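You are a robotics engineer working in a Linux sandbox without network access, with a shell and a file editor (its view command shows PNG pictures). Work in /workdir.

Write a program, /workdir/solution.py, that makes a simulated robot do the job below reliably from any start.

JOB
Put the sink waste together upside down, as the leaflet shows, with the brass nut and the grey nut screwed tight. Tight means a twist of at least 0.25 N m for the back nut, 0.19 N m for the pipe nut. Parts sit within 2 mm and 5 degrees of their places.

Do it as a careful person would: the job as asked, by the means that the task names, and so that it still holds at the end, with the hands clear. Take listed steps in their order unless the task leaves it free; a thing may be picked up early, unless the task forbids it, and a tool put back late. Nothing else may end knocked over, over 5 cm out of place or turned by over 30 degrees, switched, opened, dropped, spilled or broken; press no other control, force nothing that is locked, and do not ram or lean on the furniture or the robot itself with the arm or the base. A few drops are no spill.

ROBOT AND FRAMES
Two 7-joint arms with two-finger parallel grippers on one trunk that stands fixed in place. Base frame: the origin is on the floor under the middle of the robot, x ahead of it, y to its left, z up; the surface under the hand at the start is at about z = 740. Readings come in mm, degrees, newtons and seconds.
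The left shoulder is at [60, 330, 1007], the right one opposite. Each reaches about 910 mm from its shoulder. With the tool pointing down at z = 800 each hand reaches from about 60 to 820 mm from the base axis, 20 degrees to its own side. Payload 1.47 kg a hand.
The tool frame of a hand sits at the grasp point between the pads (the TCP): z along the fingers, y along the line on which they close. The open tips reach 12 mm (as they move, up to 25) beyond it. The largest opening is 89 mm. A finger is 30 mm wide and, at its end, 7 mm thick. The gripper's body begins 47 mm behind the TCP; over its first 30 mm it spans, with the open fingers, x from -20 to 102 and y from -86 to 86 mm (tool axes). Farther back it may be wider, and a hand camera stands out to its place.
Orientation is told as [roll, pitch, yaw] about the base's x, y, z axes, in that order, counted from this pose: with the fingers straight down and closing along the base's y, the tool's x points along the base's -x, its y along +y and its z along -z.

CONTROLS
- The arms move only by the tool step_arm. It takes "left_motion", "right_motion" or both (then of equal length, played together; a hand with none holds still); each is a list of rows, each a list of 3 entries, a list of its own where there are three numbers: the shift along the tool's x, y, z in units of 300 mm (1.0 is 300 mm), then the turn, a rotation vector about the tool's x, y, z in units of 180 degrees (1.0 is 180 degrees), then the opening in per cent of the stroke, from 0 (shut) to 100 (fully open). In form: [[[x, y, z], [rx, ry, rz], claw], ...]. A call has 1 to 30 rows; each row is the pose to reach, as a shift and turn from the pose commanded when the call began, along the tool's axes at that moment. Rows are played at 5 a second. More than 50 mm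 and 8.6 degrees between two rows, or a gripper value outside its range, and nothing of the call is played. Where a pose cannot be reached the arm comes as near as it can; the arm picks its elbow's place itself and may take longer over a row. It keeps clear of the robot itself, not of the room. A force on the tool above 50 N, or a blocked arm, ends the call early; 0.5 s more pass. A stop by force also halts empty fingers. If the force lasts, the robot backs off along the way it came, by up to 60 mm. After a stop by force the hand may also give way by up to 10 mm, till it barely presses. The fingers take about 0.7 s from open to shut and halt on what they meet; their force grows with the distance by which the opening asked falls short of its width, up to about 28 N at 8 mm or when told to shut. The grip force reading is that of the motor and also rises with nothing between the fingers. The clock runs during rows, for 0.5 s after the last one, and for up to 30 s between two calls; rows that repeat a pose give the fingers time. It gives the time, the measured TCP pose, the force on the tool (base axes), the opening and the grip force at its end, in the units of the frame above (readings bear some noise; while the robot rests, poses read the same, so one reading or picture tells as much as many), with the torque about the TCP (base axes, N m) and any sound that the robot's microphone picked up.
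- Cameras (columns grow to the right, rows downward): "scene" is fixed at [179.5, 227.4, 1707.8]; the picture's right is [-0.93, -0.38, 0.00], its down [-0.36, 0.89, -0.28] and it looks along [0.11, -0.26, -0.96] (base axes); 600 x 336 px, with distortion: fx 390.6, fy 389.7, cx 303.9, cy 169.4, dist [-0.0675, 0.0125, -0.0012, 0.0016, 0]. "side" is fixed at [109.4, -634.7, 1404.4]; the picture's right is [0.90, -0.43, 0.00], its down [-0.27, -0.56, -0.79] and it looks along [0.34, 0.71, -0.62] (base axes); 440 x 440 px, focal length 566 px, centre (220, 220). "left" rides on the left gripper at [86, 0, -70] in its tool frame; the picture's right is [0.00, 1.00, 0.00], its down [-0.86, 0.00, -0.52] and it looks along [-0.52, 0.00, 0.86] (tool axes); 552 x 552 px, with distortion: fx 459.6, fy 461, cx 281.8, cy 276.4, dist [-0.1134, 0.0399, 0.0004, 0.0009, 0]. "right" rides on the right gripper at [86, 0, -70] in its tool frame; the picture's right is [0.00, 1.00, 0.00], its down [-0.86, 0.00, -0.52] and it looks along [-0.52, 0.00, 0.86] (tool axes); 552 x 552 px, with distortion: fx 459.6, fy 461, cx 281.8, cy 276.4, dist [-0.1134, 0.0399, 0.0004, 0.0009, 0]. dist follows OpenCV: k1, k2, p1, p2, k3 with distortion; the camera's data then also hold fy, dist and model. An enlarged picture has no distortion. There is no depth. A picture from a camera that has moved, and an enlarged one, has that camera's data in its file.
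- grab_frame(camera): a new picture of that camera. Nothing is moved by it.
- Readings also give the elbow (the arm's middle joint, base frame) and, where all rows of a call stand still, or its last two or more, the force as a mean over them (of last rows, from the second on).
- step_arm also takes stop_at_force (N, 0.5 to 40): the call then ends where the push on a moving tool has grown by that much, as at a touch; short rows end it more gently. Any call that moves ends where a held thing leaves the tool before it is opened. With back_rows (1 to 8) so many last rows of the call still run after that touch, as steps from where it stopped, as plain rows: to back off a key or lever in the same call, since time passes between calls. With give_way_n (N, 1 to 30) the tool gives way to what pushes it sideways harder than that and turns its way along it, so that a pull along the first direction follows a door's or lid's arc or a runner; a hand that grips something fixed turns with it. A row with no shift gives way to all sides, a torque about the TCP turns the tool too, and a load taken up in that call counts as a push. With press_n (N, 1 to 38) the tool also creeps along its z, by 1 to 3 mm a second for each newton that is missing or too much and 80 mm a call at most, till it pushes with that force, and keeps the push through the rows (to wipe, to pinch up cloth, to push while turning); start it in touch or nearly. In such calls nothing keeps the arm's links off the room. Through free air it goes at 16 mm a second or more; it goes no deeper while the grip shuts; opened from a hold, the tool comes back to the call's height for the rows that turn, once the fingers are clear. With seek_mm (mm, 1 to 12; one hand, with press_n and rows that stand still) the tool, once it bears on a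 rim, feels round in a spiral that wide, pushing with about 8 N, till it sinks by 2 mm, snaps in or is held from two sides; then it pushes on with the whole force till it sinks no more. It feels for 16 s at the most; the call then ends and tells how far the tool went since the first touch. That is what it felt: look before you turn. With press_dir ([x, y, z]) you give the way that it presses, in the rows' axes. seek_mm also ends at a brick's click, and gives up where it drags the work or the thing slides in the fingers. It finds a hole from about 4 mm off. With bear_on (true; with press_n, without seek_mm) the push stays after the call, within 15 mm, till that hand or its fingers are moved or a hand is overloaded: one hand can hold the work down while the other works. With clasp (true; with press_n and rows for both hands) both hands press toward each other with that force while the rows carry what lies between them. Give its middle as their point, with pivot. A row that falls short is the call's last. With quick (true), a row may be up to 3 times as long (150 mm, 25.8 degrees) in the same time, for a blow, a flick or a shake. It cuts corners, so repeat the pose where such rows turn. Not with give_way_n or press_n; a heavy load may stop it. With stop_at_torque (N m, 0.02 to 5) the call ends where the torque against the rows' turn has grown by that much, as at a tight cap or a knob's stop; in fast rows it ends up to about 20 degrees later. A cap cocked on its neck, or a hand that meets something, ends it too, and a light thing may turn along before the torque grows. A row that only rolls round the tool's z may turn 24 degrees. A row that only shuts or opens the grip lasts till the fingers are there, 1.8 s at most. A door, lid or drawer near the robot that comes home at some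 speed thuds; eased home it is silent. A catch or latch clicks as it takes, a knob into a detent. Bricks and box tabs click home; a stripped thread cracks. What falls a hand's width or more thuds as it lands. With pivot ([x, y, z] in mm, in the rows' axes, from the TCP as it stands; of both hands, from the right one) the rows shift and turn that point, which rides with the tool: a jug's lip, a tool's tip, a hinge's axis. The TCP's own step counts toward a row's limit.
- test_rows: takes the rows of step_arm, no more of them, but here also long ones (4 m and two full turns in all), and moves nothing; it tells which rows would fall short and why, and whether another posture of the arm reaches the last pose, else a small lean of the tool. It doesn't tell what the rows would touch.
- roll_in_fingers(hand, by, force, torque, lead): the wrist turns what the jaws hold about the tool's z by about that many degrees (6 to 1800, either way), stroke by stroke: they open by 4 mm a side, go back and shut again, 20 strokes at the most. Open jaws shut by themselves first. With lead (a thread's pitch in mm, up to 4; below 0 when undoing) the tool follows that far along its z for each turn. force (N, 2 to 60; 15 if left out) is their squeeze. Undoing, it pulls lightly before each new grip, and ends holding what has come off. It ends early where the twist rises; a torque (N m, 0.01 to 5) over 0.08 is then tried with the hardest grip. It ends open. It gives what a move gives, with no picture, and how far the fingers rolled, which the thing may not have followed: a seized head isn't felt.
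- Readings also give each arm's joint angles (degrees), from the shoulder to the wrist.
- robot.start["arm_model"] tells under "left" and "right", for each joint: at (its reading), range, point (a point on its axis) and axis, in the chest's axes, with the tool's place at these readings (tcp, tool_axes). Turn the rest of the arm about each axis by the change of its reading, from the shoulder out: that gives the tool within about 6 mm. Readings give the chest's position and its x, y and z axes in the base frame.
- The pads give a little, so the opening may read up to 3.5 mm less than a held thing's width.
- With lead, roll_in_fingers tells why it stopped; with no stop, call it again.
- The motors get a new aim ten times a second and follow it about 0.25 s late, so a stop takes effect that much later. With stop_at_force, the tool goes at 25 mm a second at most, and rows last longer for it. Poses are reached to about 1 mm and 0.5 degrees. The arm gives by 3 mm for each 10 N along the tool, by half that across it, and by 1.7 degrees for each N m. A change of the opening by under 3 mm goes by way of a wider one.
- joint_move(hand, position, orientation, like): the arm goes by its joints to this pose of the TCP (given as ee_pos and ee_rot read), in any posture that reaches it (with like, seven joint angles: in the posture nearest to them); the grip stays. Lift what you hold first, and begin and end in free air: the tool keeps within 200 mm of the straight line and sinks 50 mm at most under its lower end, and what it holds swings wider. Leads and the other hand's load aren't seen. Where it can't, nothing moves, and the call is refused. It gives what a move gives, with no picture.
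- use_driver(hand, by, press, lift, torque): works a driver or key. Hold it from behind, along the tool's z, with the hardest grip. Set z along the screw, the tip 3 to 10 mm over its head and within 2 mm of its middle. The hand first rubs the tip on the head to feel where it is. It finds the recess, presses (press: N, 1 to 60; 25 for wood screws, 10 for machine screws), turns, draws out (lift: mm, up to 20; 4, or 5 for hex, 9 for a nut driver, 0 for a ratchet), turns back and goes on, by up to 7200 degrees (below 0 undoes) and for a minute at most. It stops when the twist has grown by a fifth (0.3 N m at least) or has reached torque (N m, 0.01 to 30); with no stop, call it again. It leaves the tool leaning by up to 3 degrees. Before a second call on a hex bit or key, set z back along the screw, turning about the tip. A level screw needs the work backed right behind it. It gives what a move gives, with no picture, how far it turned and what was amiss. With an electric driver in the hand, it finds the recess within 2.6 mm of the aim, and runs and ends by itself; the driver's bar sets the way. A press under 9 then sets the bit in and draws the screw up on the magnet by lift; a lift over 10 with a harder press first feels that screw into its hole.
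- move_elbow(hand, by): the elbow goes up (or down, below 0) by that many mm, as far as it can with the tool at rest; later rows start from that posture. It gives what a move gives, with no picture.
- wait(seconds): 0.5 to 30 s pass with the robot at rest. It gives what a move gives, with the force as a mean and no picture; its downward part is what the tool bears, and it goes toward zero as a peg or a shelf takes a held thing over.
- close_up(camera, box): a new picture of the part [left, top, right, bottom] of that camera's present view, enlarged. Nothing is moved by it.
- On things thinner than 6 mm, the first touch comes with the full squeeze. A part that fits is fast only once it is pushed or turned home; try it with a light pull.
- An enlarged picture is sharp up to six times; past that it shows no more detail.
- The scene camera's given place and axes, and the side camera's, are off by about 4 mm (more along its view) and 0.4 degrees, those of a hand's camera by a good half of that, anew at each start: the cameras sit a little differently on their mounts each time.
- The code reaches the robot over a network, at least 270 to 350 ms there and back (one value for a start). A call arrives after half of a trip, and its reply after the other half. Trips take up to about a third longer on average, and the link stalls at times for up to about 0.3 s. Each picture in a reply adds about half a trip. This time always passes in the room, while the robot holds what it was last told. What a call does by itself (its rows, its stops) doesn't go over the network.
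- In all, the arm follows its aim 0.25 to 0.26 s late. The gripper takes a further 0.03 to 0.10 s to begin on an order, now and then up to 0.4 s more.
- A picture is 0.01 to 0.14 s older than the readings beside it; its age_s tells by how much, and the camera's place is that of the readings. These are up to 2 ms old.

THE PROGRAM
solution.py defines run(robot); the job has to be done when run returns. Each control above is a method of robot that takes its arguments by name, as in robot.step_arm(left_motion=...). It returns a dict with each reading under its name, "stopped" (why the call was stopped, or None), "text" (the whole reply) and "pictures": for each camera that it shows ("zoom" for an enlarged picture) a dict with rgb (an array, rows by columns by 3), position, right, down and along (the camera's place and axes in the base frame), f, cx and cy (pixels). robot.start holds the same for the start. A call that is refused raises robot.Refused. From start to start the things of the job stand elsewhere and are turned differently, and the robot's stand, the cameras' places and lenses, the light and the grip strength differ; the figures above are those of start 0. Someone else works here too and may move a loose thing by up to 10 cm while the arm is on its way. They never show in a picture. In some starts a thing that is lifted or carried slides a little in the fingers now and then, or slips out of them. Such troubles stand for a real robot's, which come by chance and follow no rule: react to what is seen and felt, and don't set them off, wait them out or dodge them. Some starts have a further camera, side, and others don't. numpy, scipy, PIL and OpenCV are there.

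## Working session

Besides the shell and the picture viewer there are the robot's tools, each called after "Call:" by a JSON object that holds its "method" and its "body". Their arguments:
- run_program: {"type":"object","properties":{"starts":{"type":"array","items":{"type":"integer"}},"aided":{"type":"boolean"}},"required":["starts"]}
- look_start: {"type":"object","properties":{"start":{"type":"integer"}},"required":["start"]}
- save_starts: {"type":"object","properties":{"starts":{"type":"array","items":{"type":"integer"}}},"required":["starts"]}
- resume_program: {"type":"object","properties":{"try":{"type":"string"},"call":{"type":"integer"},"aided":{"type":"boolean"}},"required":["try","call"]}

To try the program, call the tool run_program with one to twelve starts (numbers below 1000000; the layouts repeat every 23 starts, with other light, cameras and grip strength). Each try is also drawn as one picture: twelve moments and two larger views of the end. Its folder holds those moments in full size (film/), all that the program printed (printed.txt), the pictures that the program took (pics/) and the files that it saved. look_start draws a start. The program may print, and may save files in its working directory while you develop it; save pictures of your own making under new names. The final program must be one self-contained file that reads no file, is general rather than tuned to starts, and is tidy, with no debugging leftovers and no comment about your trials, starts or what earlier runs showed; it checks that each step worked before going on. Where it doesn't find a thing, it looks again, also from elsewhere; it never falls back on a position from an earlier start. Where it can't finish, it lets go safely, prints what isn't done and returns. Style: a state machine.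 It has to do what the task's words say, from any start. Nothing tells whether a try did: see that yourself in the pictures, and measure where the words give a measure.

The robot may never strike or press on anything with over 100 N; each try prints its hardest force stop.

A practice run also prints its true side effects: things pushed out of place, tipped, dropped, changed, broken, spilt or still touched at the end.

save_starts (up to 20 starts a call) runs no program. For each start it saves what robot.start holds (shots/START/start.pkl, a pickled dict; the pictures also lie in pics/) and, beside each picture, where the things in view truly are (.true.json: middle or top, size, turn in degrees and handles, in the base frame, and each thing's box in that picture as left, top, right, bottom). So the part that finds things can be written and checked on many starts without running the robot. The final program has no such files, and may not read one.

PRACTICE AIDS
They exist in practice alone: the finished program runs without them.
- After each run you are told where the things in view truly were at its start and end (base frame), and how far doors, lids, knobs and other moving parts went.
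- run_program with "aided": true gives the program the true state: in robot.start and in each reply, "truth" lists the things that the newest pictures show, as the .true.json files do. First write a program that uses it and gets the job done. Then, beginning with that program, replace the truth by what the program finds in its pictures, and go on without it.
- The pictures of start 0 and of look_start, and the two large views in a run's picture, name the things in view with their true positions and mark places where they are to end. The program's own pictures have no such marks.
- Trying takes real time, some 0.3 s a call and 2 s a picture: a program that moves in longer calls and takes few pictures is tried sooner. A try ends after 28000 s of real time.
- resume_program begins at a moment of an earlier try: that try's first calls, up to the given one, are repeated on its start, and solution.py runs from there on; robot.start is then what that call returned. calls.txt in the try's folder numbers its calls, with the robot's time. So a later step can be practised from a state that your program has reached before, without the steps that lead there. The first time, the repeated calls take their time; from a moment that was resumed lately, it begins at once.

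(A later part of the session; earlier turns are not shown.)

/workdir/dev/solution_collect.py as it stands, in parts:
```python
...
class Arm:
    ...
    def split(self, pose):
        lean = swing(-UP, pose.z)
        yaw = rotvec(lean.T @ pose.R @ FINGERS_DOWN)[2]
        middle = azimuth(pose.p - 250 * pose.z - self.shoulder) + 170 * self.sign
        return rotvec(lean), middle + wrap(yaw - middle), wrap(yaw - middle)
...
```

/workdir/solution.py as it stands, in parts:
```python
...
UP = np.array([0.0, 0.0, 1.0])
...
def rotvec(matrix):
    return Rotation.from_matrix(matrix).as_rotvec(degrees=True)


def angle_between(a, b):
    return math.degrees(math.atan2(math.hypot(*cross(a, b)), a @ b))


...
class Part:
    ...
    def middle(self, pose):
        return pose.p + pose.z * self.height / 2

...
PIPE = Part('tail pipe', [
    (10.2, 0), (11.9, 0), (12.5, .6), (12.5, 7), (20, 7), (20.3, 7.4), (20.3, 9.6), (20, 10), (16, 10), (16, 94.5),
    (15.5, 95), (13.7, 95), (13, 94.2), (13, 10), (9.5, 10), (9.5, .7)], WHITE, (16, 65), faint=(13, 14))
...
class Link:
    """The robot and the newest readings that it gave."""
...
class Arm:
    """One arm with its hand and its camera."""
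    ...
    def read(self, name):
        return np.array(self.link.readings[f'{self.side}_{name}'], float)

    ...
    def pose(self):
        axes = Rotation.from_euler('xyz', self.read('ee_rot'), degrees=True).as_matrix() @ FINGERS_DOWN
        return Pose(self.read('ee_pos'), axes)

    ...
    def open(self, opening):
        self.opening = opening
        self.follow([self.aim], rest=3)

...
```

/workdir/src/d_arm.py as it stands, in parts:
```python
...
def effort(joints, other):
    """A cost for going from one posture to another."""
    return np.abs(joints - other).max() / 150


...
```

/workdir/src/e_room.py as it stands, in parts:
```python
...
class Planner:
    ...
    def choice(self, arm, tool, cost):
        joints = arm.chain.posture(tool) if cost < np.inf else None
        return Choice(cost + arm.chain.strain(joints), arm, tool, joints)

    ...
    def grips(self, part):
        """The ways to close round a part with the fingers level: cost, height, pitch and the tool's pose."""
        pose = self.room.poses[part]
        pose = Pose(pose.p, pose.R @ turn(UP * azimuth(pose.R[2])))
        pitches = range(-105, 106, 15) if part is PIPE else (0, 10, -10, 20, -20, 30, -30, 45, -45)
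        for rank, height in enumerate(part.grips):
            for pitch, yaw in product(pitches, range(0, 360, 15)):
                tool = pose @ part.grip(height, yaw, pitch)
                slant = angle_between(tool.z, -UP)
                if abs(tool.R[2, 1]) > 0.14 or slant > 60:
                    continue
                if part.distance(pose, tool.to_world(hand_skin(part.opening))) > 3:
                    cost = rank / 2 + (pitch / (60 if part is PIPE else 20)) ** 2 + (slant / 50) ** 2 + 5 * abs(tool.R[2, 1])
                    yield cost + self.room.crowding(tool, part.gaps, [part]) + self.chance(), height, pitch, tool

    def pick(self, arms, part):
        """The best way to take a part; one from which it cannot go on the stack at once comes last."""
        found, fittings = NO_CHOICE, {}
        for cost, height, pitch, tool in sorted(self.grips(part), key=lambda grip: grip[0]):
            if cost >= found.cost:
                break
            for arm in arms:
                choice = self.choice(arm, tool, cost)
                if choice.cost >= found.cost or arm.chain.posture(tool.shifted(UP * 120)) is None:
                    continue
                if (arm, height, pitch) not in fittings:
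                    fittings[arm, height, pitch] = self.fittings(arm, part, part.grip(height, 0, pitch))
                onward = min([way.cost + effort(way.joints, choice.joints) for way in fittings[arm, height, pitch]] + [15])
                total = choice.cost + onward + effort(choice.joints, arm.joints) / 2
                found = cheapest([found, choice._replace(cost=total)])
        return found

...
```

```bash
cd /workdir; grep -c "cost inf" /tmp/p5.txt; grep -E "cost (1[0-9]|[5-9])\.|fit inf|stroke ([5-9]|inf)" /tmp/p5.txt
python - <<'E'
s=open('src/e_room.py').read()
s=s.replace("(pitch / (60 if part is PIPE else 20)) ** 2","(pitch / (45 if part is PIPE else 14)) ** 2").replace("effort(choice.joints, arm.joints) / 2","effort(choice.joints, arm.joints) / 4")
open('src/e_room.py','w').write(s)
E
cat > dev/dbg.py <<'E'

# ---- debug layer
import time as _time, pickle as _pickle
np.set_printoptions(precision=1,suppress=True,linewidth=220)
_call=Link.call
_D={'n':0,'truth':{},'views':0,'depth':0}
def call(self,control,**kw):
    st=_call(self,control,**kw); r=self.readings
    h=kw.get('hand') or ('left' if 'left_motion' in kw else 'right' if 'right_motion' in kw else None)
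    if h is None: return st
    n=len(kw.get(h+'_motion',[]))
    print(f"      {h[0]} {control[:5]}{n} t{r['t']}",r[h+'_ee_pos'],r[h+'_ee_rot'],'F',r.get(h+'_mean force',r[h+'_contact_force']),'T',r[h+'_wrist_torque'],'g',r[h+'_finger_gap'],r[h+'_grasp_force'],'q',[int(q) for q in r[h+'_joint angles']],r['stopped'] or '',[l for l in r['text'].split('\n') if 'ound' in l or 'short' in l] or '',flush=True)
    return st
Link.call=call
_look=Arm.look
def look(self,*a,**k):
    v=_look(self,*a,**k); _D['views']+=1; v.number=_D['views']
    try: _pickle.dump(dict(rgb=cv2.imencode('.png',v.rgb)[1],camera=tuple(v.camera),hand=tuple(v.hand),fingers=v.fingers,focal=v.focal,centre=v.centre,distortion=v.distortion,truth=dict(_D['truth'])),open(f'v{v.number:03d}.pkl','wb'))
    except Exception as e: print('no save',e)
    return v
Arm.look=look
def _wrapfit(name):
    f=globals()[name]
    def g(view,part,*a,**k):
        _D['depth']+=1; s=f(view,part,*a,**k); _D['depth']-=1
        if _D['depth']==0 and k.get('rounds')!=1:
            t=_D['truth'].get(part.name); m=part.middle(s.pose) if s.pose else None
            print(f"    SEE v{getattr(view,'number',0)} {part.name} {s.score:.2f}",m,s.pose and 'tilt %.1f'%angle_between(s.pose.z,UP),('err %s tilt %s'%(m-t['centre'],t.get('tilt'))) if t and s.pose else '',flush=True)
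            try: _pickle.dump((part.name,s.pose and tuple(s.pose),[(p.name,tuple(q)) for p,q in (a[1] if len(a)>1 else [])],[tuple(q) for q in (a[0] if isinstance(a[0],list) else [a[0]])]),open(f"v{view.number:03d}.fit",'ab'))
            except Exception as e: pass
        return s
    globals()[name]=g
_wrapfit('refine'); _wrapfit('best_of')
def _wrapstate(name):
    f=getattr(Job,name)
    def g(self,*a,**k):
        print(f"STATE {name} {self.part and self.part.name} t{self.link.readings['t']} cpu{_time.process_time():.0f}",flush=True); return f(self,*a,**k)
    setattr(Job,name,g)
for _n in 'clear_view find_waste calibrate find_leaflet survey find_part approach grasp align insert check set_down find_stack reach_nut screw tighten check_nut inspect finish recover give_up turn_over'.split():
    if hasattr(Job,_n): _wrapstate(_n)
_mt=Arm.mean_twist
def mt(self,*a):
    t=_mt(self,*a); print('    TWIST %.3f'%t,self.force); return t
Arm.mean_twist=mt
_sm=solve_mount
def solve_mount(s):
    r=_sm(s); print('    MOUNT',len(s),r[0].p,rotvec(r[0].R)*10,r[1],'miss %.2f'%r[2]); return r
class _Spy:
    def __init__(self,robot): self.r=robot
    def __getattr__(self,n):
        f=getattr(self.r,n)
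        if n not in ('grab_frame','close_up'): return f
        def g(**k):
            r=f(**k); _D['truth']={t['name']:t for t in r.get('truth',[])}; return r
        return g
def run(robot):
    Job(_Spy(robot)).run()
E
cat > dev/build.sh <<'E'
cd /workdir; if [ "$1" = clean ]; then cat src/*.py > solution.py; else cat src/*.py dev/dbg.py > solution.py; fi; python -m py_compile solution.py && wc -l solution.py
E
sh dev/build.sh
```

```text
0
1599 solution.py
```

Call:
{"method": "run_program", "body": {"starts": [0,2], "aided": true}}

```text
start 0: the program ran to its end; ended at 607 s after 261 calls; force stops 0; side effects: none; picture: runs/025_start0/film.png
truly, at the start (base frame, mm): rubber washer middle [430.0, 175.0, 758.0], turned -90.0 degrees; fibre washer middle [335.0, 175.0, 758.0], turned -90.0 degrees; collar seal middle [236.0, 165.0, 747.0], turned 45.0 degrees; tail pipe middle [373.0, -180.0, 795.0], turned 45.0 degrees; trap nut middle [247.0, -183.0, 750.0], turned -47.0 degrees; cone seal middle [321.0, 93.0, 755.0], turned 125.0 degrees; back nut middle [425.0, 87.0, 755.0], turned -90.0 degrees; pipe nut middle [479.0, -26.0, 761.0], turned 149.0 degrees; teal cloth middle [383.0, 334.0, 758.0]; sink waste middle [380.0, -10.0, 771.0], turned -90.0 degrees; parts board middle [380.0, -10.0, 748.0], turned -90.0 degrees; leaflet middle [667.0, -12.0, 873.0], turned -91.0 degrees; orange towel middle [624.0, 346.0, 760.0]; linen tray middle [480.0, -390.0, 763.0], turned -90.0 degrees
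truly, at the end (base frame, mm): rubber washer middle [382.0, -9.0, 753.0], turned -60.0 degrees; fibre washer middle [380.0, -9.0, 758.0], turned -89.0 degrees; collar seal middle [236.0, 165.0, 747.0], turned 45.0 degrees; tail pipe middle [373.0, -180.0, 795.0], turned 45.0 degrees; trap nut middle [247.0, -183.0, 750.0], turned -47.0 degrees; cone seal middle [321.0, 93.0, 755.0], turned 125.0 degrees; back nut middle [425.0, 87.0, 755.0], turned -90.0 degrees; pipe nut middle [479.0, -26.0, 761.0], turned 149.0 degrees; sink waste middle [381.0, -9.0, 771.0], turned -89.0 degrees; parts board middle [380.0, -10.0, 748.0], turned -90.0 degrees; leaflet middle [667.0, -12.0, 873.0], turned -91.0 degrees; divider middle [390.0, -550.0, 774.0], turned 0.0 degrees; divider middle [390.0, -595.0, 774.0], turned 0.0 degrees; divider middle [390.0, -640.0, 774.0], turned 0.0 degrees; teal cloth middle [383.0, 334.0, 758.0]; slotted block middle [390.0, -595.0, 749.0], turned 0.0 degrees
0 [380.0, -9.4, 797.0] [0.1, 0.2, 30.0] F [0.06, -0.28, 0.0] T [-0.01, -0.03, 0.02] g 84.2 0.0 q [45, 15, 1, 128, 0, 36, -103]  
    SEE v66 fibre washer 0.76 [380.2  -8.8 757.2] tilt 0.3 err [ 0.2  0.2 -0.8] tilt 0
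STATE approach fibre washer t570.0 cpu113
Setback: there is no room to take the fibre washer
STATE recover fibre washer t570.0 cpu114
STATE find_part fibre washer t570.0 cpu114
      l step_12 t574.9 [380.2, -9.2, 1080.1] [0.0, 0.2, 30.0] F [0.3, 0.2, 0.1] T [0.0, -0.01, -0.01] g 84.2 0.0 q [43, -2, 3, 101, 0, 81, -103]  
      l joint0 t577.7 [299.7, 520.5, 1080.0] [-0.2, 0.2, 180.0] F [0.4, 0.2, 0.4] T [0.0, 0.01, -0.05] g 84.2 0.1 q [-37, -33, 0, 128, 0, 84, -38]  
      l step_4 t579.4 [300.2, 520.3, 1080.1] [-0.2, 0.2, 179.8] F [0.08, -0.15, 0.18] T [0.03, 0.03, -0.01] g 84.2 0.0 q [-37, -33, 0, 128, 0, 84, -38]  
      r joint0 t583.2 [349.1, 9.8, 1079.8] [0.2, 31.0, 150.3] F [-0.2, 0.0, 0.4] T [-0.02, 0.0, 0.0] g 88.8 0.0 q [64, -7, 0, 110, -31, 81, 101]  
      r step_7 t585.4 [348.9, 9.7, 965.3] [0.3, 31.0, 150.3] F [0.03, 0.03, -0.3] T [0.02, 0.01, 0.02] g 88.8 0.1 q [62, -3, 0, 124, -34, 65, 110]  
    SEE v68 fibre washer 0.73 [379.8  -9.1 758.9] tilt 2.0 err [-0.2 -0.1  0.9] tilt 0
STATE approach fibre washer t585.4 cpu115
      r step_5 t591.4 [348.3, 9.7, 1079.8] [0.2, 30.9, 150.3] F [0.2, -0.8, -0.1] T [0.01, 0.02, -0.01] g 88.8 0.1 q [62, -7, 2, 111, -30, 81, 101]  
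      r joint0 t595.2 [299.3, -519.9, 1080.4] [0.0, 0.0, 179.8] F [-0.1, 0.5, 0.5] T [0.02, -0.05, 0.0] g 88.8 0.1 q [-37, -33, 0, 128, 0, 85, -37]  
      r step_4 t596.9 [299.7, -519.7, 1080.2] [0.0, -0.1, 179.8] F [0.05, -0.21, 0.25] T [0.01, -0.02, 0.01] g 88.8 0.1 q [-37, -33, 0, 128, 0, 85, -37]  
      l joint0 t599.8 [382.6, -8.5, 1080.5] [0.1, 10.1, 14.9] F [-0.5, 0.1, -0.3] T [-0.02, -0.01, -0.01] g 84.2 0.0 q [32, 2, 9, 94, 8, 88, -123]  
      l step_11 t602.9 [383.4, -7.6, 862.8] [0.1, 10.2, 15.0] F [0.28, -0.3, -0.69] T [-0.02, -0.01, 0.0] g 84.2 0.1 q [32, 11, 11, 120, 8, 53, -126]  
      l step_4 t606.7 [383.2, -7.9, 798.7] [0.1, 10.2, 15.0] F [-0.41, 0.05, 0.23] T [0.05, -0.04, 0.03] g 84.2 0.0 q [32, 18, 11, 123, 7, 44, -127]  
    SEE v69 fibre washer 0.75 [380.4  -8.9 757.2] tilt 0.3 err [ 0.4  0.1 -0.8] tilt 0
STATE approach fibre washer t606.7 cpu118
Setback: there is no room to take the fibre washer
STATE give_up fibre washer t606.7 cpu119
Not done: ['fibre washer', 'back nut', 'collar seal', 'tail pipe', 'pipe nut', 'trap nut', 'cone seal']

start 2: the program ran to its end; ended at 3124 s after 1713 calls; force stops 0; side effects: none; picture: runs/025_start2/film.png
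truly, at the start (base frame, mm): rubber washer middle [430.0, 175.0, 758.0], turned -90.0 degrees; fibre washer middle [335.0, 175.0, 758.0], turned -90.0 degrees; collar seal middle [271.0, -95.0, 752.0], turned -78.0 degrees; tail pipe middle [529.0, -9.0, 758.0], turned -109.0 degrees; trap nut middle [359.0, -148.0, 758.0], turned 119.0 degrees; cone seal middle [238.0, -210.0, 747.0], turned -89.0 degrees; back nut middle [425.0, 87.0, 755.0], turned -90.0 degrees; pipe nut middle [273.0, 31.0, 759.0], turned 21.0 degrees; teal cloth middle [383.0, 334.0, 758.0]; sink waste middle [380.0, -10.0, 771.0], turned -90.0 degrees; parts board middle [380.0, -10.0, 748.0], turned -90.0 degrees; leaflet middle [680.0, -9.0, 873.0], turned -80.0 degrees; orange towel middle [624.0, 346.0, 760.0]; linen tray middle [480.0, -390.0, 763.0], turned -90.0 degrees
truly, at the end (base frame, mm): rubber washer middle [397.0, -5.0, 753.0], turned 130.0 degrees; fibre washer middle [396.0, -6.0, 758.0], turned 171.0 degrees; collar seal middle [396.0, -5.0, 794.0], turned -93.0 degrees; tail pipe middle [396.0, -4.0, 843.0], turned -144.0 degrees; trap nut middle [395.0, -4.0, 819.0], turned 146.0 degrees; cone seal middle [395.0, -5.0, 820.0], turned -42.0 degrees; back nut middle [396.0, -5.0, 767.0], turned -179.0 degrees; pipe nut middle [396.0, -5.0, 796.0], turned 3.0 degrees; divider middle [390.0, -550.0, 774.0], turned 0.0 degrees; divider middle [390.0, -595.0, 774.0], turned 0.0 degrees; divider middle [390.0, -640.0, 774.0], turned 0.0 degrees; slotted block middle [390.0, -595.0, 749.0], turned 0.0 degrees; teal cloth middle [383.0, 334.0, 758.0]; linen tray middle [480.0, -390.0, 763.0], turned -90.0 degrees
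-0.03, -0.02] g 41.6 26.8 q [61, 34, 10, 104, -9, 41, -12]  
STATE align cone seal t3087.8 cpu120
      l step_7 t3090.5 [237.6, -211.5, 936.0] [0.0, 0.3, 89.9] F [-0.3, -0.6, 0.7] T [-0.01, -0.01, -0.01] g 41.6 26.9 q [59, 20, 14, 95, -5, 63, -14]  
      l step_12 t3093.8 [398.5, -7.0, 935.6] [-0.1, 0.4, 134.8] F [0.29, 0.17, -0.34] T [-0.02, -0.02, -0.02] g 41.6 27.0 q [43, 3, 1, 118, 0, 57, 0]  
      l step_3 t3095.3 [397.5, -5.2, 935.5] [0.0, 0.4, 134.9] F [-0.1, 0.08, -0.09] T [0.0, -0.03, -0.01] g 41.6 26.9 q [43, 2, 1, 119, 0, 57, 0]  
    SEE v83 cone seal 0.92 [397.5  -5.1 917.4] tilt 1.0 err [ 0.5 -0.1  0.4] tilt 1
    SEE v83 tail pipe 0.80 [396.3  -4.3 843.4] tilt 0.3 err [ 0.3 -0.3  0.4] tilt 0
STATE insert cone seal t3095.3 cpu121
      l step_3 t3097.7 [396.8, -4.3, 935.7] [1.1, 0.5, 134.8] F [-0.02, 0.22, -0.21] T [0.0, 0.05, 0.02] g 41.6 26.2 q [42, 2, 1, 119, 1, 57, -1]  
      l step_21 t3102.8 [395.1, -3.6, 894.0] [1.1, 0.5, 134.8] F [-0.2, 0.2, -0.7] T [0.01, 0.01, 0.01] g 41.6 26.8 q [42, 5, 1, 123, 1, 50, -1]  
      l step_21 t3107.8 [395.6, -4.1, 855.7] [1.1, 0.5, 134.8] F [0.09, -0.4, -0.07] T [0.04, -0.01, -0.02] g 41.6 27.1 q [42, 9, 2, 125, 1, 44, -1]  
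      l step_4 t3109.7 [395.5, -4.1, 855.7] [1.1, 0.5, 134.8] F [-0.09, 0.22, -0.05] T [0.0, -0.02, -0.01] g 57.4 0.0 q [42, 9, 2, 125, 1, 44, -1]  
STATE check cone seal t3109.7 cpu121
      l step_4 t3111.6 [396.3, -4.5, 945.0] [1.1, 0.5, 134.8] F [-0.4, 0.5, 0.0] T [0.0, -0.01, 0.01] g 57.4 0.1 q [41, 1, 2, 118, 1, 59, -1]  
      l step_4 t3113.7 [396.3, -4.4, 944.7] [1.1, 0.5, 134.8] F [-0.07, -0.06, 0.16] T [0.03, 0.0, -0.02] g 88.4 0.0 q [41, 1, 2, 118, 1, 59, -1]  
      l step_5 t3115.6 [412.2, -33.7, 944.5] [0.2, -0.2, 120.1] F [0.21, -0.33, 0.12] T [0.03, -0.01, 0.0] g 88.4 0.1 q [42, 8, 3, 110, 0, 61, -13]  
    SEE v84 cone seal 0.93 [395.7  -4.7 821.3] tilt 0.0 err [0.7 0.3 1.3] tilt 0
STATE inspect cone seal t3115.6 cpu122
STATE finish cone seal t3115.6 cpu122
      l step_6 t3118.9 [412.5, -32.3, 1078.9] [0.1, 0.0, 120.1] F [0.1, 1.7, 0.0] T [0.0, -0.03, 0.03] g 88.4 0.0 q [41, 5, 4, 92, 0, 82, -13]  
      l joint0 t3121.7 [300.0, 520.2, 1079.8] [0.2, 0.1, -179.8] F [-0.3, 0.0, -0.3] T [-0.01, -0.03, 0.0] g 88.4 0.1 q [-37, -33, 0, 128, 0, 84, -37]  
      l step_4 t3123.4 [300.0, 520.1, 1079.8] [0.2, 0.0, -179.9] F [-0.23, -0.09, -0.11] T [-0.01, 0.0, 0.04] g 88.4 0.0 q [-37, -33, 0, 128, 0, 84, -37]  
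The sink waste is put together, and both nuts are tight.
```

```bash
cd /workdir; ls runs/025_start0 | head -20; grep -vE "^      " runs/025_start0/printed.txt | head -110 | cut -c1-150
```

```text
calls.txt
film
film.png
pics
printed.txt
solution.py
v001.pkl
v002.fit
v002.pkl
v003.fit
v003.pkl
v004.fit
v004.pkl
v005.fit
v005.pkl
v006.fit
v006.pkl
v007.fit
v007.pkl
v008.fit
STATE clear_view None t0.0 cpu1
STATE find_waste None t13.7 cpu1
    SEE v2 sink waste 0.75 [384.5  -8.9 765.6] tilt 0.0 err [ 4.5  1.1 -5.4] tilt 0
STATE calibrate None t20.4 cpu3
    SEE v3 sink waste 0.75 [380.4 -10.6 769.2] tilt 0.0 err [ 0.4 -0.6 -1.8] tilt 0
    SEE v4 sink waste 0.72 [379.7 -10.6 769.4] tilt 0.0 err [-0.3 -0.6 -1.6] tilt 0
    SEE v5 sink waste 0.74 [380.1  -9.2 770. ] tilt 0.0 err [ 0.1  0.8 -1. ] tilt 0
    SEE v6 sink waste 0.71 [379.5 -10.  769.5] tilt 0.0 err [-0.5 -0.  -1.5] tilt 0
    SEE v7 sink waste 0.76 [380.4  -9.7 769.4] tilt 0.0 err [ 0.4  0.3 -1.6] tilt 0
    SEE v8 sink waste 0.78 [380.6  -9.4 768.9] tilt 0.0 err [ 0.6  0.6 -2.1] tilt 0
    MOUNT 6 [ 0.1  0.1 -2. ] [-1.4  0.4 -1. ] [380.3 -10.2 771.3] miss 0.09
STATE calibrate None t67.2 cpu7
    SEE v9 sink waste 0.73 [385.5 -11.8 768.1] tilt 0.0 err [ 5.5 -1.8 -2.9] tilt 0
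    SEE v10 sink waste 0.72 [385.3  -8.  768.7] tilt 0.0 err [ 5.3  2.  -2.3] tilt 0
    SEE v11 sink waste 0.72 [383.   -7.2 767.2] tilt 0.0 err [ 3.   2.8 -3.8] tilt 0
    SEE v12 sink waste 0.72 [378.1  -5.7 769.2] tilt 0.0 err [-1.9  4.3 -1.8] tilt 0
    SEE v13 sink waste 0.74 [375.8  -8.9 768.4] tilt 0.0 err [-4.2  1.1 -2.6] tilt 0
    SEE v14 sink waste 0.71 [376.1 -12.7 768. ] tilt 0.0 err [-3.9 -2.7 -3. ] tilt 0
    MOUNT 6 [ 3.9  2.8 -2.1] [-1.7  0.1  0.7] [380.8 -10.4 770.5] miss 0.13
STATE find_leaflet None t110.9 cpu12
STATE survey None t130.5 cpu12
    SEE v18 fibre washer 0.80 [335.3 174.7 758.8] tilt 1.6 err [ 0.3 -0.3  0.8] tilt 0
    SEE v19 back nut 0.75 [425.2  86.7 756.6] tilt 1.9 err [ 0.2 -0.3  1.6] tilt 0
    SEE v20 collar seal 0.83 [236.7 164.4 747.4] tilt 1.0 err [ 0.7 -0.6  0.4] tilt 0
    SEE v21 cone seal 0.89 [321.3  92.8 756.2] tilt 1.0 err [ 0.3 -0.2  1.2] tilt 0
    SEE v22 rubber washer 0.81 [430.4 174.7 758.7] tilt 0.2 err [ 0.4 -0.3  0.7] tilt 0
    SEE v23 tail pipe 0.27 [217.5  98.7 767.2] tilt 94.2 err [-155.5  278.7  -27.8] tilt 0
    SEE v25 pipe nut 0.81 [479.1 -25.3 763.1] tilt 0.3 err [0.1 0.7 2.1] tilt 0
    SEE v26 tail pipe 0.23 [575.2 221.9 765.2] tilt 96.8 err [202.2 401.9 -29.8] tilt 0
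    SEE v28 tail pipe 0.34 [565.4 -99.4 792. ] tilt 7.3 err [192.4  80.6  -3. ] tilt 0
    SEE v30 trap nut 0.71 [ 248.1 -181.7  753.1] tilt 0.1 err [1.1 1.3 3.1] tilt 0
    SEE v32 tail pipe 0.84 [ 373.6 -180.5  795.5] tilt 0.1 err [ 0.6 -0.5  0.5] tilt 0
STATE approach rubber washer t206.0 cpu63
    SEE v34 rubber washer 0.80 [430.3 174.7 759. ] tilt 0.1 err [ 0.3 -0.3  1. ] tilt 0
STATE grasp rubber washer t222.3 cpu65
STATE align rubber washer t228.6 cpu65
    SEE v35 rubber washer 0.80 [374.2   3.5 816.1] tilt 0.3 err [ 0.2 -0.5  1.1] tilt 0
    SEE v35 sink waste 0.73 [380.4 -10.3 771.7] tilt 0.0 err [ 0.4 -0.3  0.7] tilt 0
STATE insert rubber washer t233.3 cpu66
STATE check rubber washer t247.0 cpu66
    SEE v36 rubber washer 0.77 [380.7 -10.1 754.1] tilt 0.2 err [ 0.7 -0.1  1.1] tilt 0
STATE approach fibre washer t252.2 cpu67
    SEE v37 fibre washer 0.80 [335.5 174.7 758.5] tilt 0.0 err [ 0.5 -0.3  0.5] tilt 0
STATE grasp fibre washer t265.5 cpu69
STATE align fibre washer t271.9 cpu69
    SEE v38 fibre washer 0.82 [380.8   4.5 816.2] tilt 0.3 err [ 0.8 -0.5  0.2] tilt 0
    SEE v38 sink waste 0.69 [380.5 -10.3 771.5] tilt 0.0 err [ 0.5 -0.3  0.5] tilt 0
STATE insert fibre washer t276.5 cpu70
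Setback: the fibre washer has left the fingers
STATE recover fibre washer t286.7 cpu70
STATE find_part fibre washer t288.8 cpu70
    SEE v40 fibre washer 0.75 [379.9  -9.3 760.3] tilt 3.6 err [-0.1 -0.3  2.3] tilt 0
STATE approach fibre washer t297.0 cpu71
    SEE v41 fibre washer 0.77 [380.3  -8.7 757.2] tilt 0.3 err [ 0.3  0.3 -0.8] tilt 0
STATE approach fibre washer t321.4 cpu75
Setback: there is no room to take the fibre washer
STATE recover fibre washer t321.4 cpu75
STATE find_part fibre washer t321.4 cpu75
    SEE v43 fibre washer 0.80 [380.   -9.6 757.6] tilt 0.6 err [ 0.  -0.6 -0.4] tilt 0
STATE approach fibre washer t331.0 cpu77
Setback: there is no room to take the fibre washer
STATE recover fibre washer t331.0 cpu77
STATE find_part fibre washer t331.0 cpu77
    SEE v45 fibre washer 0.73 [380.2  -9.4 759.5] tilt 3.2 err [ 0.2 -0.4  1.5] tilt 0
STATE approach fibre washer t335.4 cpu79
    SEE v46 fibre washer 0.74 [379.9  -8.9 757.1] tilt 0.3 err [-0.1  0.1 -0.9] tilt 0
STATE approach fibre washer t350.7 cpu81
Setback: there is no room to take the fibre washer
STATE recover fibre washer t350.7 cpu82
STATE find_part fibre washer t350.7 cpu82
    SEE v48 fibre washer 0.68 [380.6  -8.8 758.5] tilt 4.9 err [0.6 0.2 0.5] tilt 0
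STATE approach fibre washer t361.7 cpu84
    SEE v49 fibre washer 0.71 [379.9  -9.4 757.3] tilt 0.2 err [-0.1 -0.4 -0.7] tilt 0
STATE approach fibre washer t376.2 cpu86
Setback: there is no room to take the fibre washer
STATE recover fibre washer t376.2 cpu86
STATE find_part fibre washer t376.2 cpu86
    SEE v51 fibre washer 0.69 [381.5  -8.6 764.5] tilt 12.5 err [1.5 0.4 6.5] tilt 0
STATE approach fibre washer t387.0 cpu88
    SEE v52 fibre washer 0.78 [380.3  -9.3 757.3] tilt 0.2 err [ 0.3 -0.3 -0.7] tilt 0
STATE approach fibre washer t400.5 cpu90
Setback: there is no room to take the fibre washer
STATE recover fibre washer t400.5 cpu91
STATE find_part fibre washer t400.5 cpu91
    SEE v54 fibre washer 0.71 [381.3  -8.9 764.6] tilt 12.4 err [1.3 0.1 6.6] tilt 0
STATE approach fibre washer t410.2 cpu93
    SEE v55 fibre washer 0.77 [380.3  -9.3 757.5] tilt 0.2 err [ 0.3 -0.3 -0.5] tilt 0
STATE approach fibre washer t423.9 cpu95
Setback: there is no room to take the fibre washer
STATE recover fibre washer t423.9 cpu96
STATE find_part fibre washer t423.9 cpu96
    SEE v57 fibre washer 0.70 [381.   -9.  765.3] tilt 10.5 err [ 1.  -0.   7.3] tilt 0
STATE approach fibre washer t433.0 cpu97
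    SEE v58 fibre washer 0.80 [380.1  -9.3 758.4] tilt 0.1 err [ 0.1 -0.3  0.4] tilt 0
STATE approach fibre washer t458.2 cpu100
    SEE v59 fibre washer 0.76 [380.2  -8.7 757.1] tilt 0.3 err [ 0.2  0.3 -0.9] tilt 0
STATE approach fibre washer t480.9 cpu102
Setback: there is no room to take the fibre washer
STATE recover fibre washer t480.9 cpu103
STATE find_part fibre washer t480.9 cpu103
    SEE v61 fibre washer 0.74 [380.4  -9.4 765.6] tilt 10.4 err [ 0.4 -0.4  7.6] tilt 0
STATE approach fibre washer t496.9 cpu105
    SEE v62 fibre washer 0.79 [379.8  -9.2 758.6] tilt 0.1 err [-0.2 -0.2  0.6] tilt 0
STATE approach fibre washer t510.2 cpu107
    SEE v63 fibre washer 0.77 [380.1  -9.  757.2] tilt 0.3 err [ 0.1  0.  -0.8] tilt 0
STATE approach fibre washer t531.2 cpu108
Setback: there is no room to take the fibre washer
STATE recover fibre washer t531.2 cpu109
STATE find_part fibre washer t531.2 cpu109
    SEE v65 fibre washer 0.76 [380.1  -9.4 759.7] tilt 3.6 err [ 0.1 -0.4  1.7] tilt 0
```

```bash
cd /workdir; grep -vE "^      " runs/025_start2/printed.txt | sed -n '40,400p' | cut -c1-120 | awk '/TWIST/{printf "%s ",$2; next}{print}'
```

```text
STATE insert rubber washer t228.0 cpu54
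STATE check rubber washer t241.1 cpu54
    SEE v37 rubber washer 0.77 [380.4  -8.8 753. ] tilt 0.1 err [ 0.4  0.2 -0. ] tilt 0
STATE approach fibre washer t246.7 cpu55
    SEE v38 fibre washer 0.80 [335.  175.2 757.9] tilt 0.1 err [ 0.   0.2 -0.1] tilt 0
STATE grasp fibre washer t257.2 cpu57
STATE align fibre washer t263.5 cpu57
    SEE v39 fibre washer 0.81 [379.7   5.5 815.5] tilt 0.3 err [ 0.7 -0.5 -0.5] tilt 0
    SEE v39 sink waste 0.70 [380.3  -9.7 770.9] tilt 0.0 err [ 0.3 -0.7 -0.1] tilt 0
STATE insert fibre washer t268.0 cpu58
STATE check fibre washer t281.5 cpu58
    SEE v40 fibre washer 0.80 [381.8  -9.4 758. ] tilt 0.2 err [-0.2 -0.4 -0. ] tilt 0
STATE approach back nut t286.9 cpu59
    SEE v41 back nut 0.69 [425.1  87.2 755.3] tilt 0.4 err [0.1 0.2 0.3] tilt 0
STATE grasp back nut t297.2 cpu61
STATE align back nut t304.6 cpu61
    SEE v42 back nut 0.72 [380.7   5.5 821.5] tilt 0.2 err [-0.3  0.5  0.5] tilt 0
    SEE v42 sink waste 0.71 [380.3  -9.3 770.6] tilt 0.0 err [ 0.3 -0.3 -0.4] tilt 0
STATE insert back nut t310.3 cpu62
STATE check back nut t320.9 cpu62
    SEE v43 back nut 0.68 [381.   -9.4 776.7] tilt 0.5 err [-0.  -0.4 -0.3] tilt 0
STATE reach_nut back nut t326.3 cpu63
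    SEE v44 back nut 0.74 [381.2  -8.8 776.5] tilt 0.9 err [ 0.2  0.2 -0.5] tilt 0
STATE screw back nut t352.4 cpu64
STATE tighten back nut t593.6 cpu65
-0.008 0.072 0.045 0.071 0.020 0.090 0.092 0.078 0.141 0.143 0.080 0.152 0.170 Setback: the back nut took a twist of only 0.18 N m
STATE recover back nut t744.0 cpu66
STATE reach_nut back nut t744.0 cpu66
    SEE v45 back nut 0.82 [381.3  -7.  768.3] tilt 0.4 err [1.3 1.  1.3] tilt 0
STATE screw back nut t753.7 cpu67
STATE tighten back nut t769.4 cpu67
-0.003 0.160 0.137 0.144 0.161 0.173 0.157 0.164 0.147 0.233 0.211 0.163 0.187 Setback: the back nut took a twist of only 0.24 N m
STATE recover back nut t922.2 cpu67
STATE reach_nut back nut t922.2 cpu67
    SEE v46 back nut 0.72 [382.9  -6.2 767.9] tilt 0.8 err [0.9 0.8 0.9] tilt 0
STATE screw back nut t931.5 cpu68
STATE tighten back nut t947.0 cpu68
-0.003 0.086 0.083 0.295 0.215 0.135 0.185 0.199 0.092 0.120 0.049 0.110 0.058 STATE check_nut back nut t1100.3 cpu69
    SEE v47 back nut 0.80 [383.5  -4.  767.9] tilt 1.9 err [ 0.5 -0.   0.9] tilt 0
STATE approach collar seal t1106.1 cpu69
    SEE v48 collar seal 0.85 [273.  -94.  751.3] tilt 16.2 err [-0.   0.   0.3] tilt 16
STATE grasp collar seal t1118.9 cpu70
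STATE align collar seal t1126.0 cpu70
    SEE v49 collar seal 0.86 [370.   -6.3 822. ] tilt 3.1 err [ 0.  -0.3 -0. ] tilt 3
    SEE v49 sink waste 0.74 [383.6  -4.2 770.9] tilt 0.0 err [ 0.6 -0.2 -0.1] tilt 0
STATE insert collar seal t1131.7 cpu71
Setback: the collar seal stuck 4 mm above its place
STATE recover collar seal t1138.1 cpu71
STATE align collar seal t1138.1 cpu71
STATE set_down collar seal t1138.1 cpu71
STATE approach collar seal t1150.8 cpu72
    SEE v50 collar seal 0.79 [348.8 100.4 755. ] tilt 0.1 err [-0.2 -0.6  0. ] tilt 0
STATE grasp collar seal t1174.5 cpu74
STATE align collar seal t1181.2 cpu74
    SEE v51 collar seal 0.78 [382.8  -3.9 821. ] tilt 0.3 err [-0.2  0.1 -0. ] tilt 0
    SEE v51 sink waste 0.72 [383.7  -5.1 770.4] tilt 0.0 err [-0.3 -0.1 -0.6] tilt 0
STATE insert collar seal t1185.3 cpu74
Setback: the collar seal stuck 6 mm above its place
STATE recover collar seal t1191.4 cpu75
STATE align collar seal t1191.4 cpu75
    SEE v52 collar seal 0.79 [376.1 -18.3 841.4] tilt 1.0 err [ 0.1 -0.3  0.4] tilt 1
    SEE v52 sink waste 0.69 [384.8  -4.6 770.9] tilt 0.0 err [-0.2 -0.6 -0.1] tilt 0
STATE insert collar seal t1194.7 cpu75
Setback: the collar seal stuck 6 mm above its place
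STATE recover collar seal t1203.1 cpu75
STATE align collar seal t1203.1 cpu75
    SEE v53 collar seal 0.81 [370.5 -11.9 841.6] tilt 0.8 err [-0.5  0.1 -0.4] tilt 1
    SEE v53 sink waste 0.69 [384.6  -4.3 770.8] tilt 0.0 err [-0.4 -0.3 -0.2] tilt 0
STATE insert collar seal t1207.0 cpu76
Setback: the collar seal stuck 6 mm above its place
STATE recover collar seal t1215.4 cpu76
STATE set_down collar seal t1215.4 cpu76
STATE approach collar seal t1228.5 cpu77
    SEE v54 collar seal 0.81 [412.6 102.3 755.1] tilt 0.0 err [-0.4  0.3  0.1] tilt 0
STATE grasp collar seal t1240.5 cpu78
STATE align collar seal t1247.1 cpu79
    SEE v55 collar seal 0.75 [372.7   5.2 822.9] tilt 1.4 err [-0.3  0.2 -0.1] tilt 1
    SEE v55 sink waste 0.72 [385.   -3.9 770.5] tilt 0.0 err [-0.   0.1 -0.5] tilt 0
STATE insert collar seal t1251.3 cpu79
STATE check collar seal t1260.0 cpu79
    SEE v56 collar seal 0.78 [383.4  -3.8 794.3] tilt 0.2 err [0.4 0.2 0.3] tilt 0
STATE approach tail pipe t1268.9 cpu80
    SEE v57 tail pipe 0.75 [532.6   1.4 758.7] tilt 92.2 err [-0.4  0.4  0.7] tilt 93
STATE approach tail pipe t1282.3 cpu81
    SEE v58 tail pipe 0.75 [532.6   1.4 758.6] tilt 92.1 err [-0.4  0.4  0.6] tilt 93
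STATE grasp tail pipe t1287.2 cpu82
STATE align tail pipe t1295.2 cpu82
    SEE v59 tail pipe 0.63 [387.8  -4.8 869. ] tilt 1.5 err [ 0.8 -0.8  0. ] tilt 1
    SEE v59 collar seal 0.80 [383.6  -4.4 794.5] tilt 0.3 err [ 0.6 -0.4  0.5] tilt 0
STATE insert tail pipe t1308.2 cpu83
Setback: the tail pipe stuck 7 mm above its place
STATE recover tail pipe t1314.5 cpu83
STATE align tail pipe t1314.5 cpu83
    SEE v60 tail pipe 0.67 [383.1  -3.9 869.8] tilt 0.2 err [ 1.1 -0.9  0.8] tilt 2
    SEE v60 collar seal 0.72 [383.9  -4.3 794.7] tilt 0.0 err [ 0.9 -0.3  0.7] tilt 0
STATE insert tail pipe t1317.7 cpu85
Setback: the tail pipe stuck 5 mm above its place
STATE recover tail pipe t1324.3 cpu85
STATE align tail pipe t1324.3 cpu85
    SEE v61 tail pipe 0.67 [384.2  -3.8 868.8] tilt 0.2 err [ 1.2 -0.8 -0.2] tilt 2
    SEE v61 collar seal 0.70 [384.   -4.4 795.1] tilt 1.8 err [ 1.  -1.4  1.1] tilt 0
STATE insert tail pipe t1327.7 cpu86
STATE check tail pipe t1337.2 cpu86
    SEE v62 tail pipe 0.73 [382.4  -3.9 843.1] tilt 0.3 err [0.4 0.1 0.1] tilt 0
STATE approach pipe nut t1346.2 cpu86
    SEE v63 pipe nut 0.82 [273.4  32.3 758.6] tilt 11.7 err [0.4 0.3 0.6] tilt 12
STATE grasp pipe nut t1360.7 cpu89
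STATE align pipe nut t1368.1 cpu89
    SEE v64 pipe nut 0.80 [369.8   4.7 943.3] tilt 0.2 err [-0.2 -0.3  0.3] tilt 0
    SEE v64 tail pipe 0.75 [382.3  -3.8 843.2] tilt 0.2 err [0.3 0.2 0.2] tilt 0
STATE insert pipe nut t1373.7 cpu90
STATE check pipe nut t1393.7 cpu90
    SEE v65 pipe nut 0.81 [384.2  -4.4 806. ] tilt 0.2 err [ 0.2 -0.4  1. ] tilt 0
STATE reach_nut pipe nut t1399.3 cpu91
    SEE v66 pipe nut 0.80 [383.5  -3.9 805.8] tilt 1.3 err [-0.5  0.1  0.8] tilt 0
STATE screw pipe nut t1424.6 cpu92
STATE reach_nut pipe nut t1631.0 cpu93
    SEE v67 pipe nut 0.62 [387.7  -3.4 793.8] tilt 31.7 err [ 2.7 -1.4 -7.2] tilt 0
STATE screw pipe nut t1640.7 cpu95
STATE reach_nut pipe nut t1844.5 cpu96
    SEE v68 pipe nut 0.66 [387.7  -3.6 791.4] tilt 21.1 err [-0.3 -0.6 -4.6] tilt 0
STATE screw pipe nut t1854.2 cpu97
STATE tighten pipe nut t1868.7 cpu97
0.010 0.129 0.153 0.144 0.149 0.145 0.170 0.176 0.147 0.155 0.169 0.184 0.164 Setback: the pipe nut took a twist of only 0.17 N m
STATE recover pipe nut t2018.9 cpu98
STATE reach_nut pipe nut t2018.9 cpu98
    SEE v69 pipe nut 0.43 [385.5  -8.2 800.1] tilt 25.2 err [-1.5 -2.2  4.1] tilt 0
STATE screw pipe nut t2028.2 cpu99
STATE tighten pipe nut t2045.1 cpu99
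0.005 0.160 0.164 0.161 0.155 0.186 0.158 0.148 0.120 0.155 0.135 0.132 0.141 Setback: the pipe nut took a twist of only 0.18 N m
STATE recover pipe nut t2195.1 cpu100
STATE reach_nut pipe nut t2195.1 cpu100
    SEE v70 pipe nut 0.86 [386.3  -9.3 806.2] tilt 6.3 err [ 0.3 -2.3 10.2] tilt 0
STATE screw pipe nut t2214.6 cpu100
STATE tighten pipe nut t2229.6 cpu100
0.012 0.074 0.124 0.164 0.148 0.165 0.174 0.154 0.137 0.145 0.121 0.126 0.190 Setback: the pipe nut took a twist of only 0.18 N m
STATE recover pipe nut t2381.4 cpu101
STATE reach_nut pipe nut t2381.4 cpu101
    SEE v71 pipe nut 0.51 [389.3  -5.5 809.6] tilt 10.3 err [-0.7  0.5 13.6] tilt 0
STATE screw pipe nut t2408.9 cpu103
STATE tighten pipe nut t2425.9 cpu103
0.001 0.107 0.155 0.131 0.127 0.141 0.130 0.158 0.158 0.160 0.184 0.153 0.143 Setback: the pipe nut took a twist of only 0.18 N m
STATE recover pipe nut t2577.7 cpu104
STATE reach_nut pipe nut t2577.7 cpu104
    SEE v72 pipe nut 0.46 [388.3  -7.7 794.9] tilt 31.6 err [-0.7 -3.7 -1.1] tilt 0
STATE screw pipe nut t2605.1 cpu106
STATE tighten pipe nut t2620.4 cpu106
0.014 0.200 0.204 0.136 0.192 0.148 0.161 0.225 0.174 0.145 0.208 0.194 0.174 Setback: the pipe nut took a twist of only 0.21 N m
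STATE recover pipe nut t2771.9 cpu106
STATE reach_nut pipe nut t2771.9 cpu106
    SEE v73 pipe nut 0.65 [395.   -5.5 806.3] tilt 14.1 err [ 3.  -1.5 10.3] tilt 0
STATE screw pipe nut t2781.8 cpu108
STATE tighten pipe nut t2826.7 cpu108
0.002 0.156 0.235 0.185 0.195 0.182 0.215 0.201 0.224 0.161 0.196 0.176 0.182 STATE check_nut pipe nut t2978.4 cpu108
    SEE v74 pipe nut 0.70 [396.6  -3.2 797.7] tilt 0.4 err [0.6 1.8 1.7] tilt 0
STATE approach trap nut t2985.2 cpu109
    SEE v75 trap nut 0.38 [ 366.3 -149.4  755.2] tilt 11.7 err [-2.7 -3.4 -2.8] tilt 0
Setback: the trap nut is not where it was
STATE recover trap nut t2997.7 cpu112
STATE find_part trap nut t2997.7 cpu112
    SEE v77 trap nut 0.82 [ 369.2 -145.7  760.5] tilt 0.1 err [0.2 0.3 2.5] tilt 0
STATE approach trap nut t3007.5 cpu114
    SEE v78 trap nut 0.79 [ 369.3 -146.2  758.3] tilt 0.2 err [ 0.3 -0.2  0.3] tilt 0
STATE grasp trap nut t3025.4 cpu116
STATE align trap nut t3032.4 cpu116
    SEE v79 trap nut 0.73 [367.5  -3.8 921.2] tilt 0.0 err [0.5 0.2 0.2] tilt 0
    SEE v79 tail pipe 0.83 [396.8  -4.3 843.4] tilt 0.2 err [0.8 0.7 0.4] tilt 0
STATE insert trap nut t3037.6 cpu117
STATE check trap nut t3054.1 cpu117
    SEE v80 trap nut 0.86 [395.9  -4.3 820.5] tilt 0.2 err [ 0.9 -0.3  1.5] tilt 0
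STATE approach cone seal t3061.9 cpu118
    SEE v81 cone seal 0.92 [ 237.8 -209.9  747.1] tilt 0.4 err [-0.2  0.1  0.1] tilt 0
STATE approach cone seal t3077.3 cpu119
    SEE v82 cone seal 0.91 [ 237.8 -209.8  746.9] tilt 0.4 err [-0.2  0.2 -0.1] tilt 0
STATE grasp cone seal t3080.7 cpu120
STATE align cone seal t3087.8 cpu120
    SEE v83 cone seal 0.92 [397.5  -5.1 917.4] tilt 1.0 err [ 0.5 -0.1  0.4] tilt 1
    SEE v83 tail pipe 0.80 [396.3  -4.3 843.4] tilt 0.3 err [ 0.3 -0.3  0.4] tilt 0
STATE insert cone seal t3095.3 cpu121
STATE check cone seal t3109.7 cpu121
    SEE v84 cone seal 0.93 [395.7  -4.7 821.3] tilt 0.0 err [0.7 0.3 1.3] tilt 0
STATE inspect cone seal t3115.6 cpu122
STATE finish cone seal t3115.6 cpu122
The sink waste is put together, and both nuts are tight.
```

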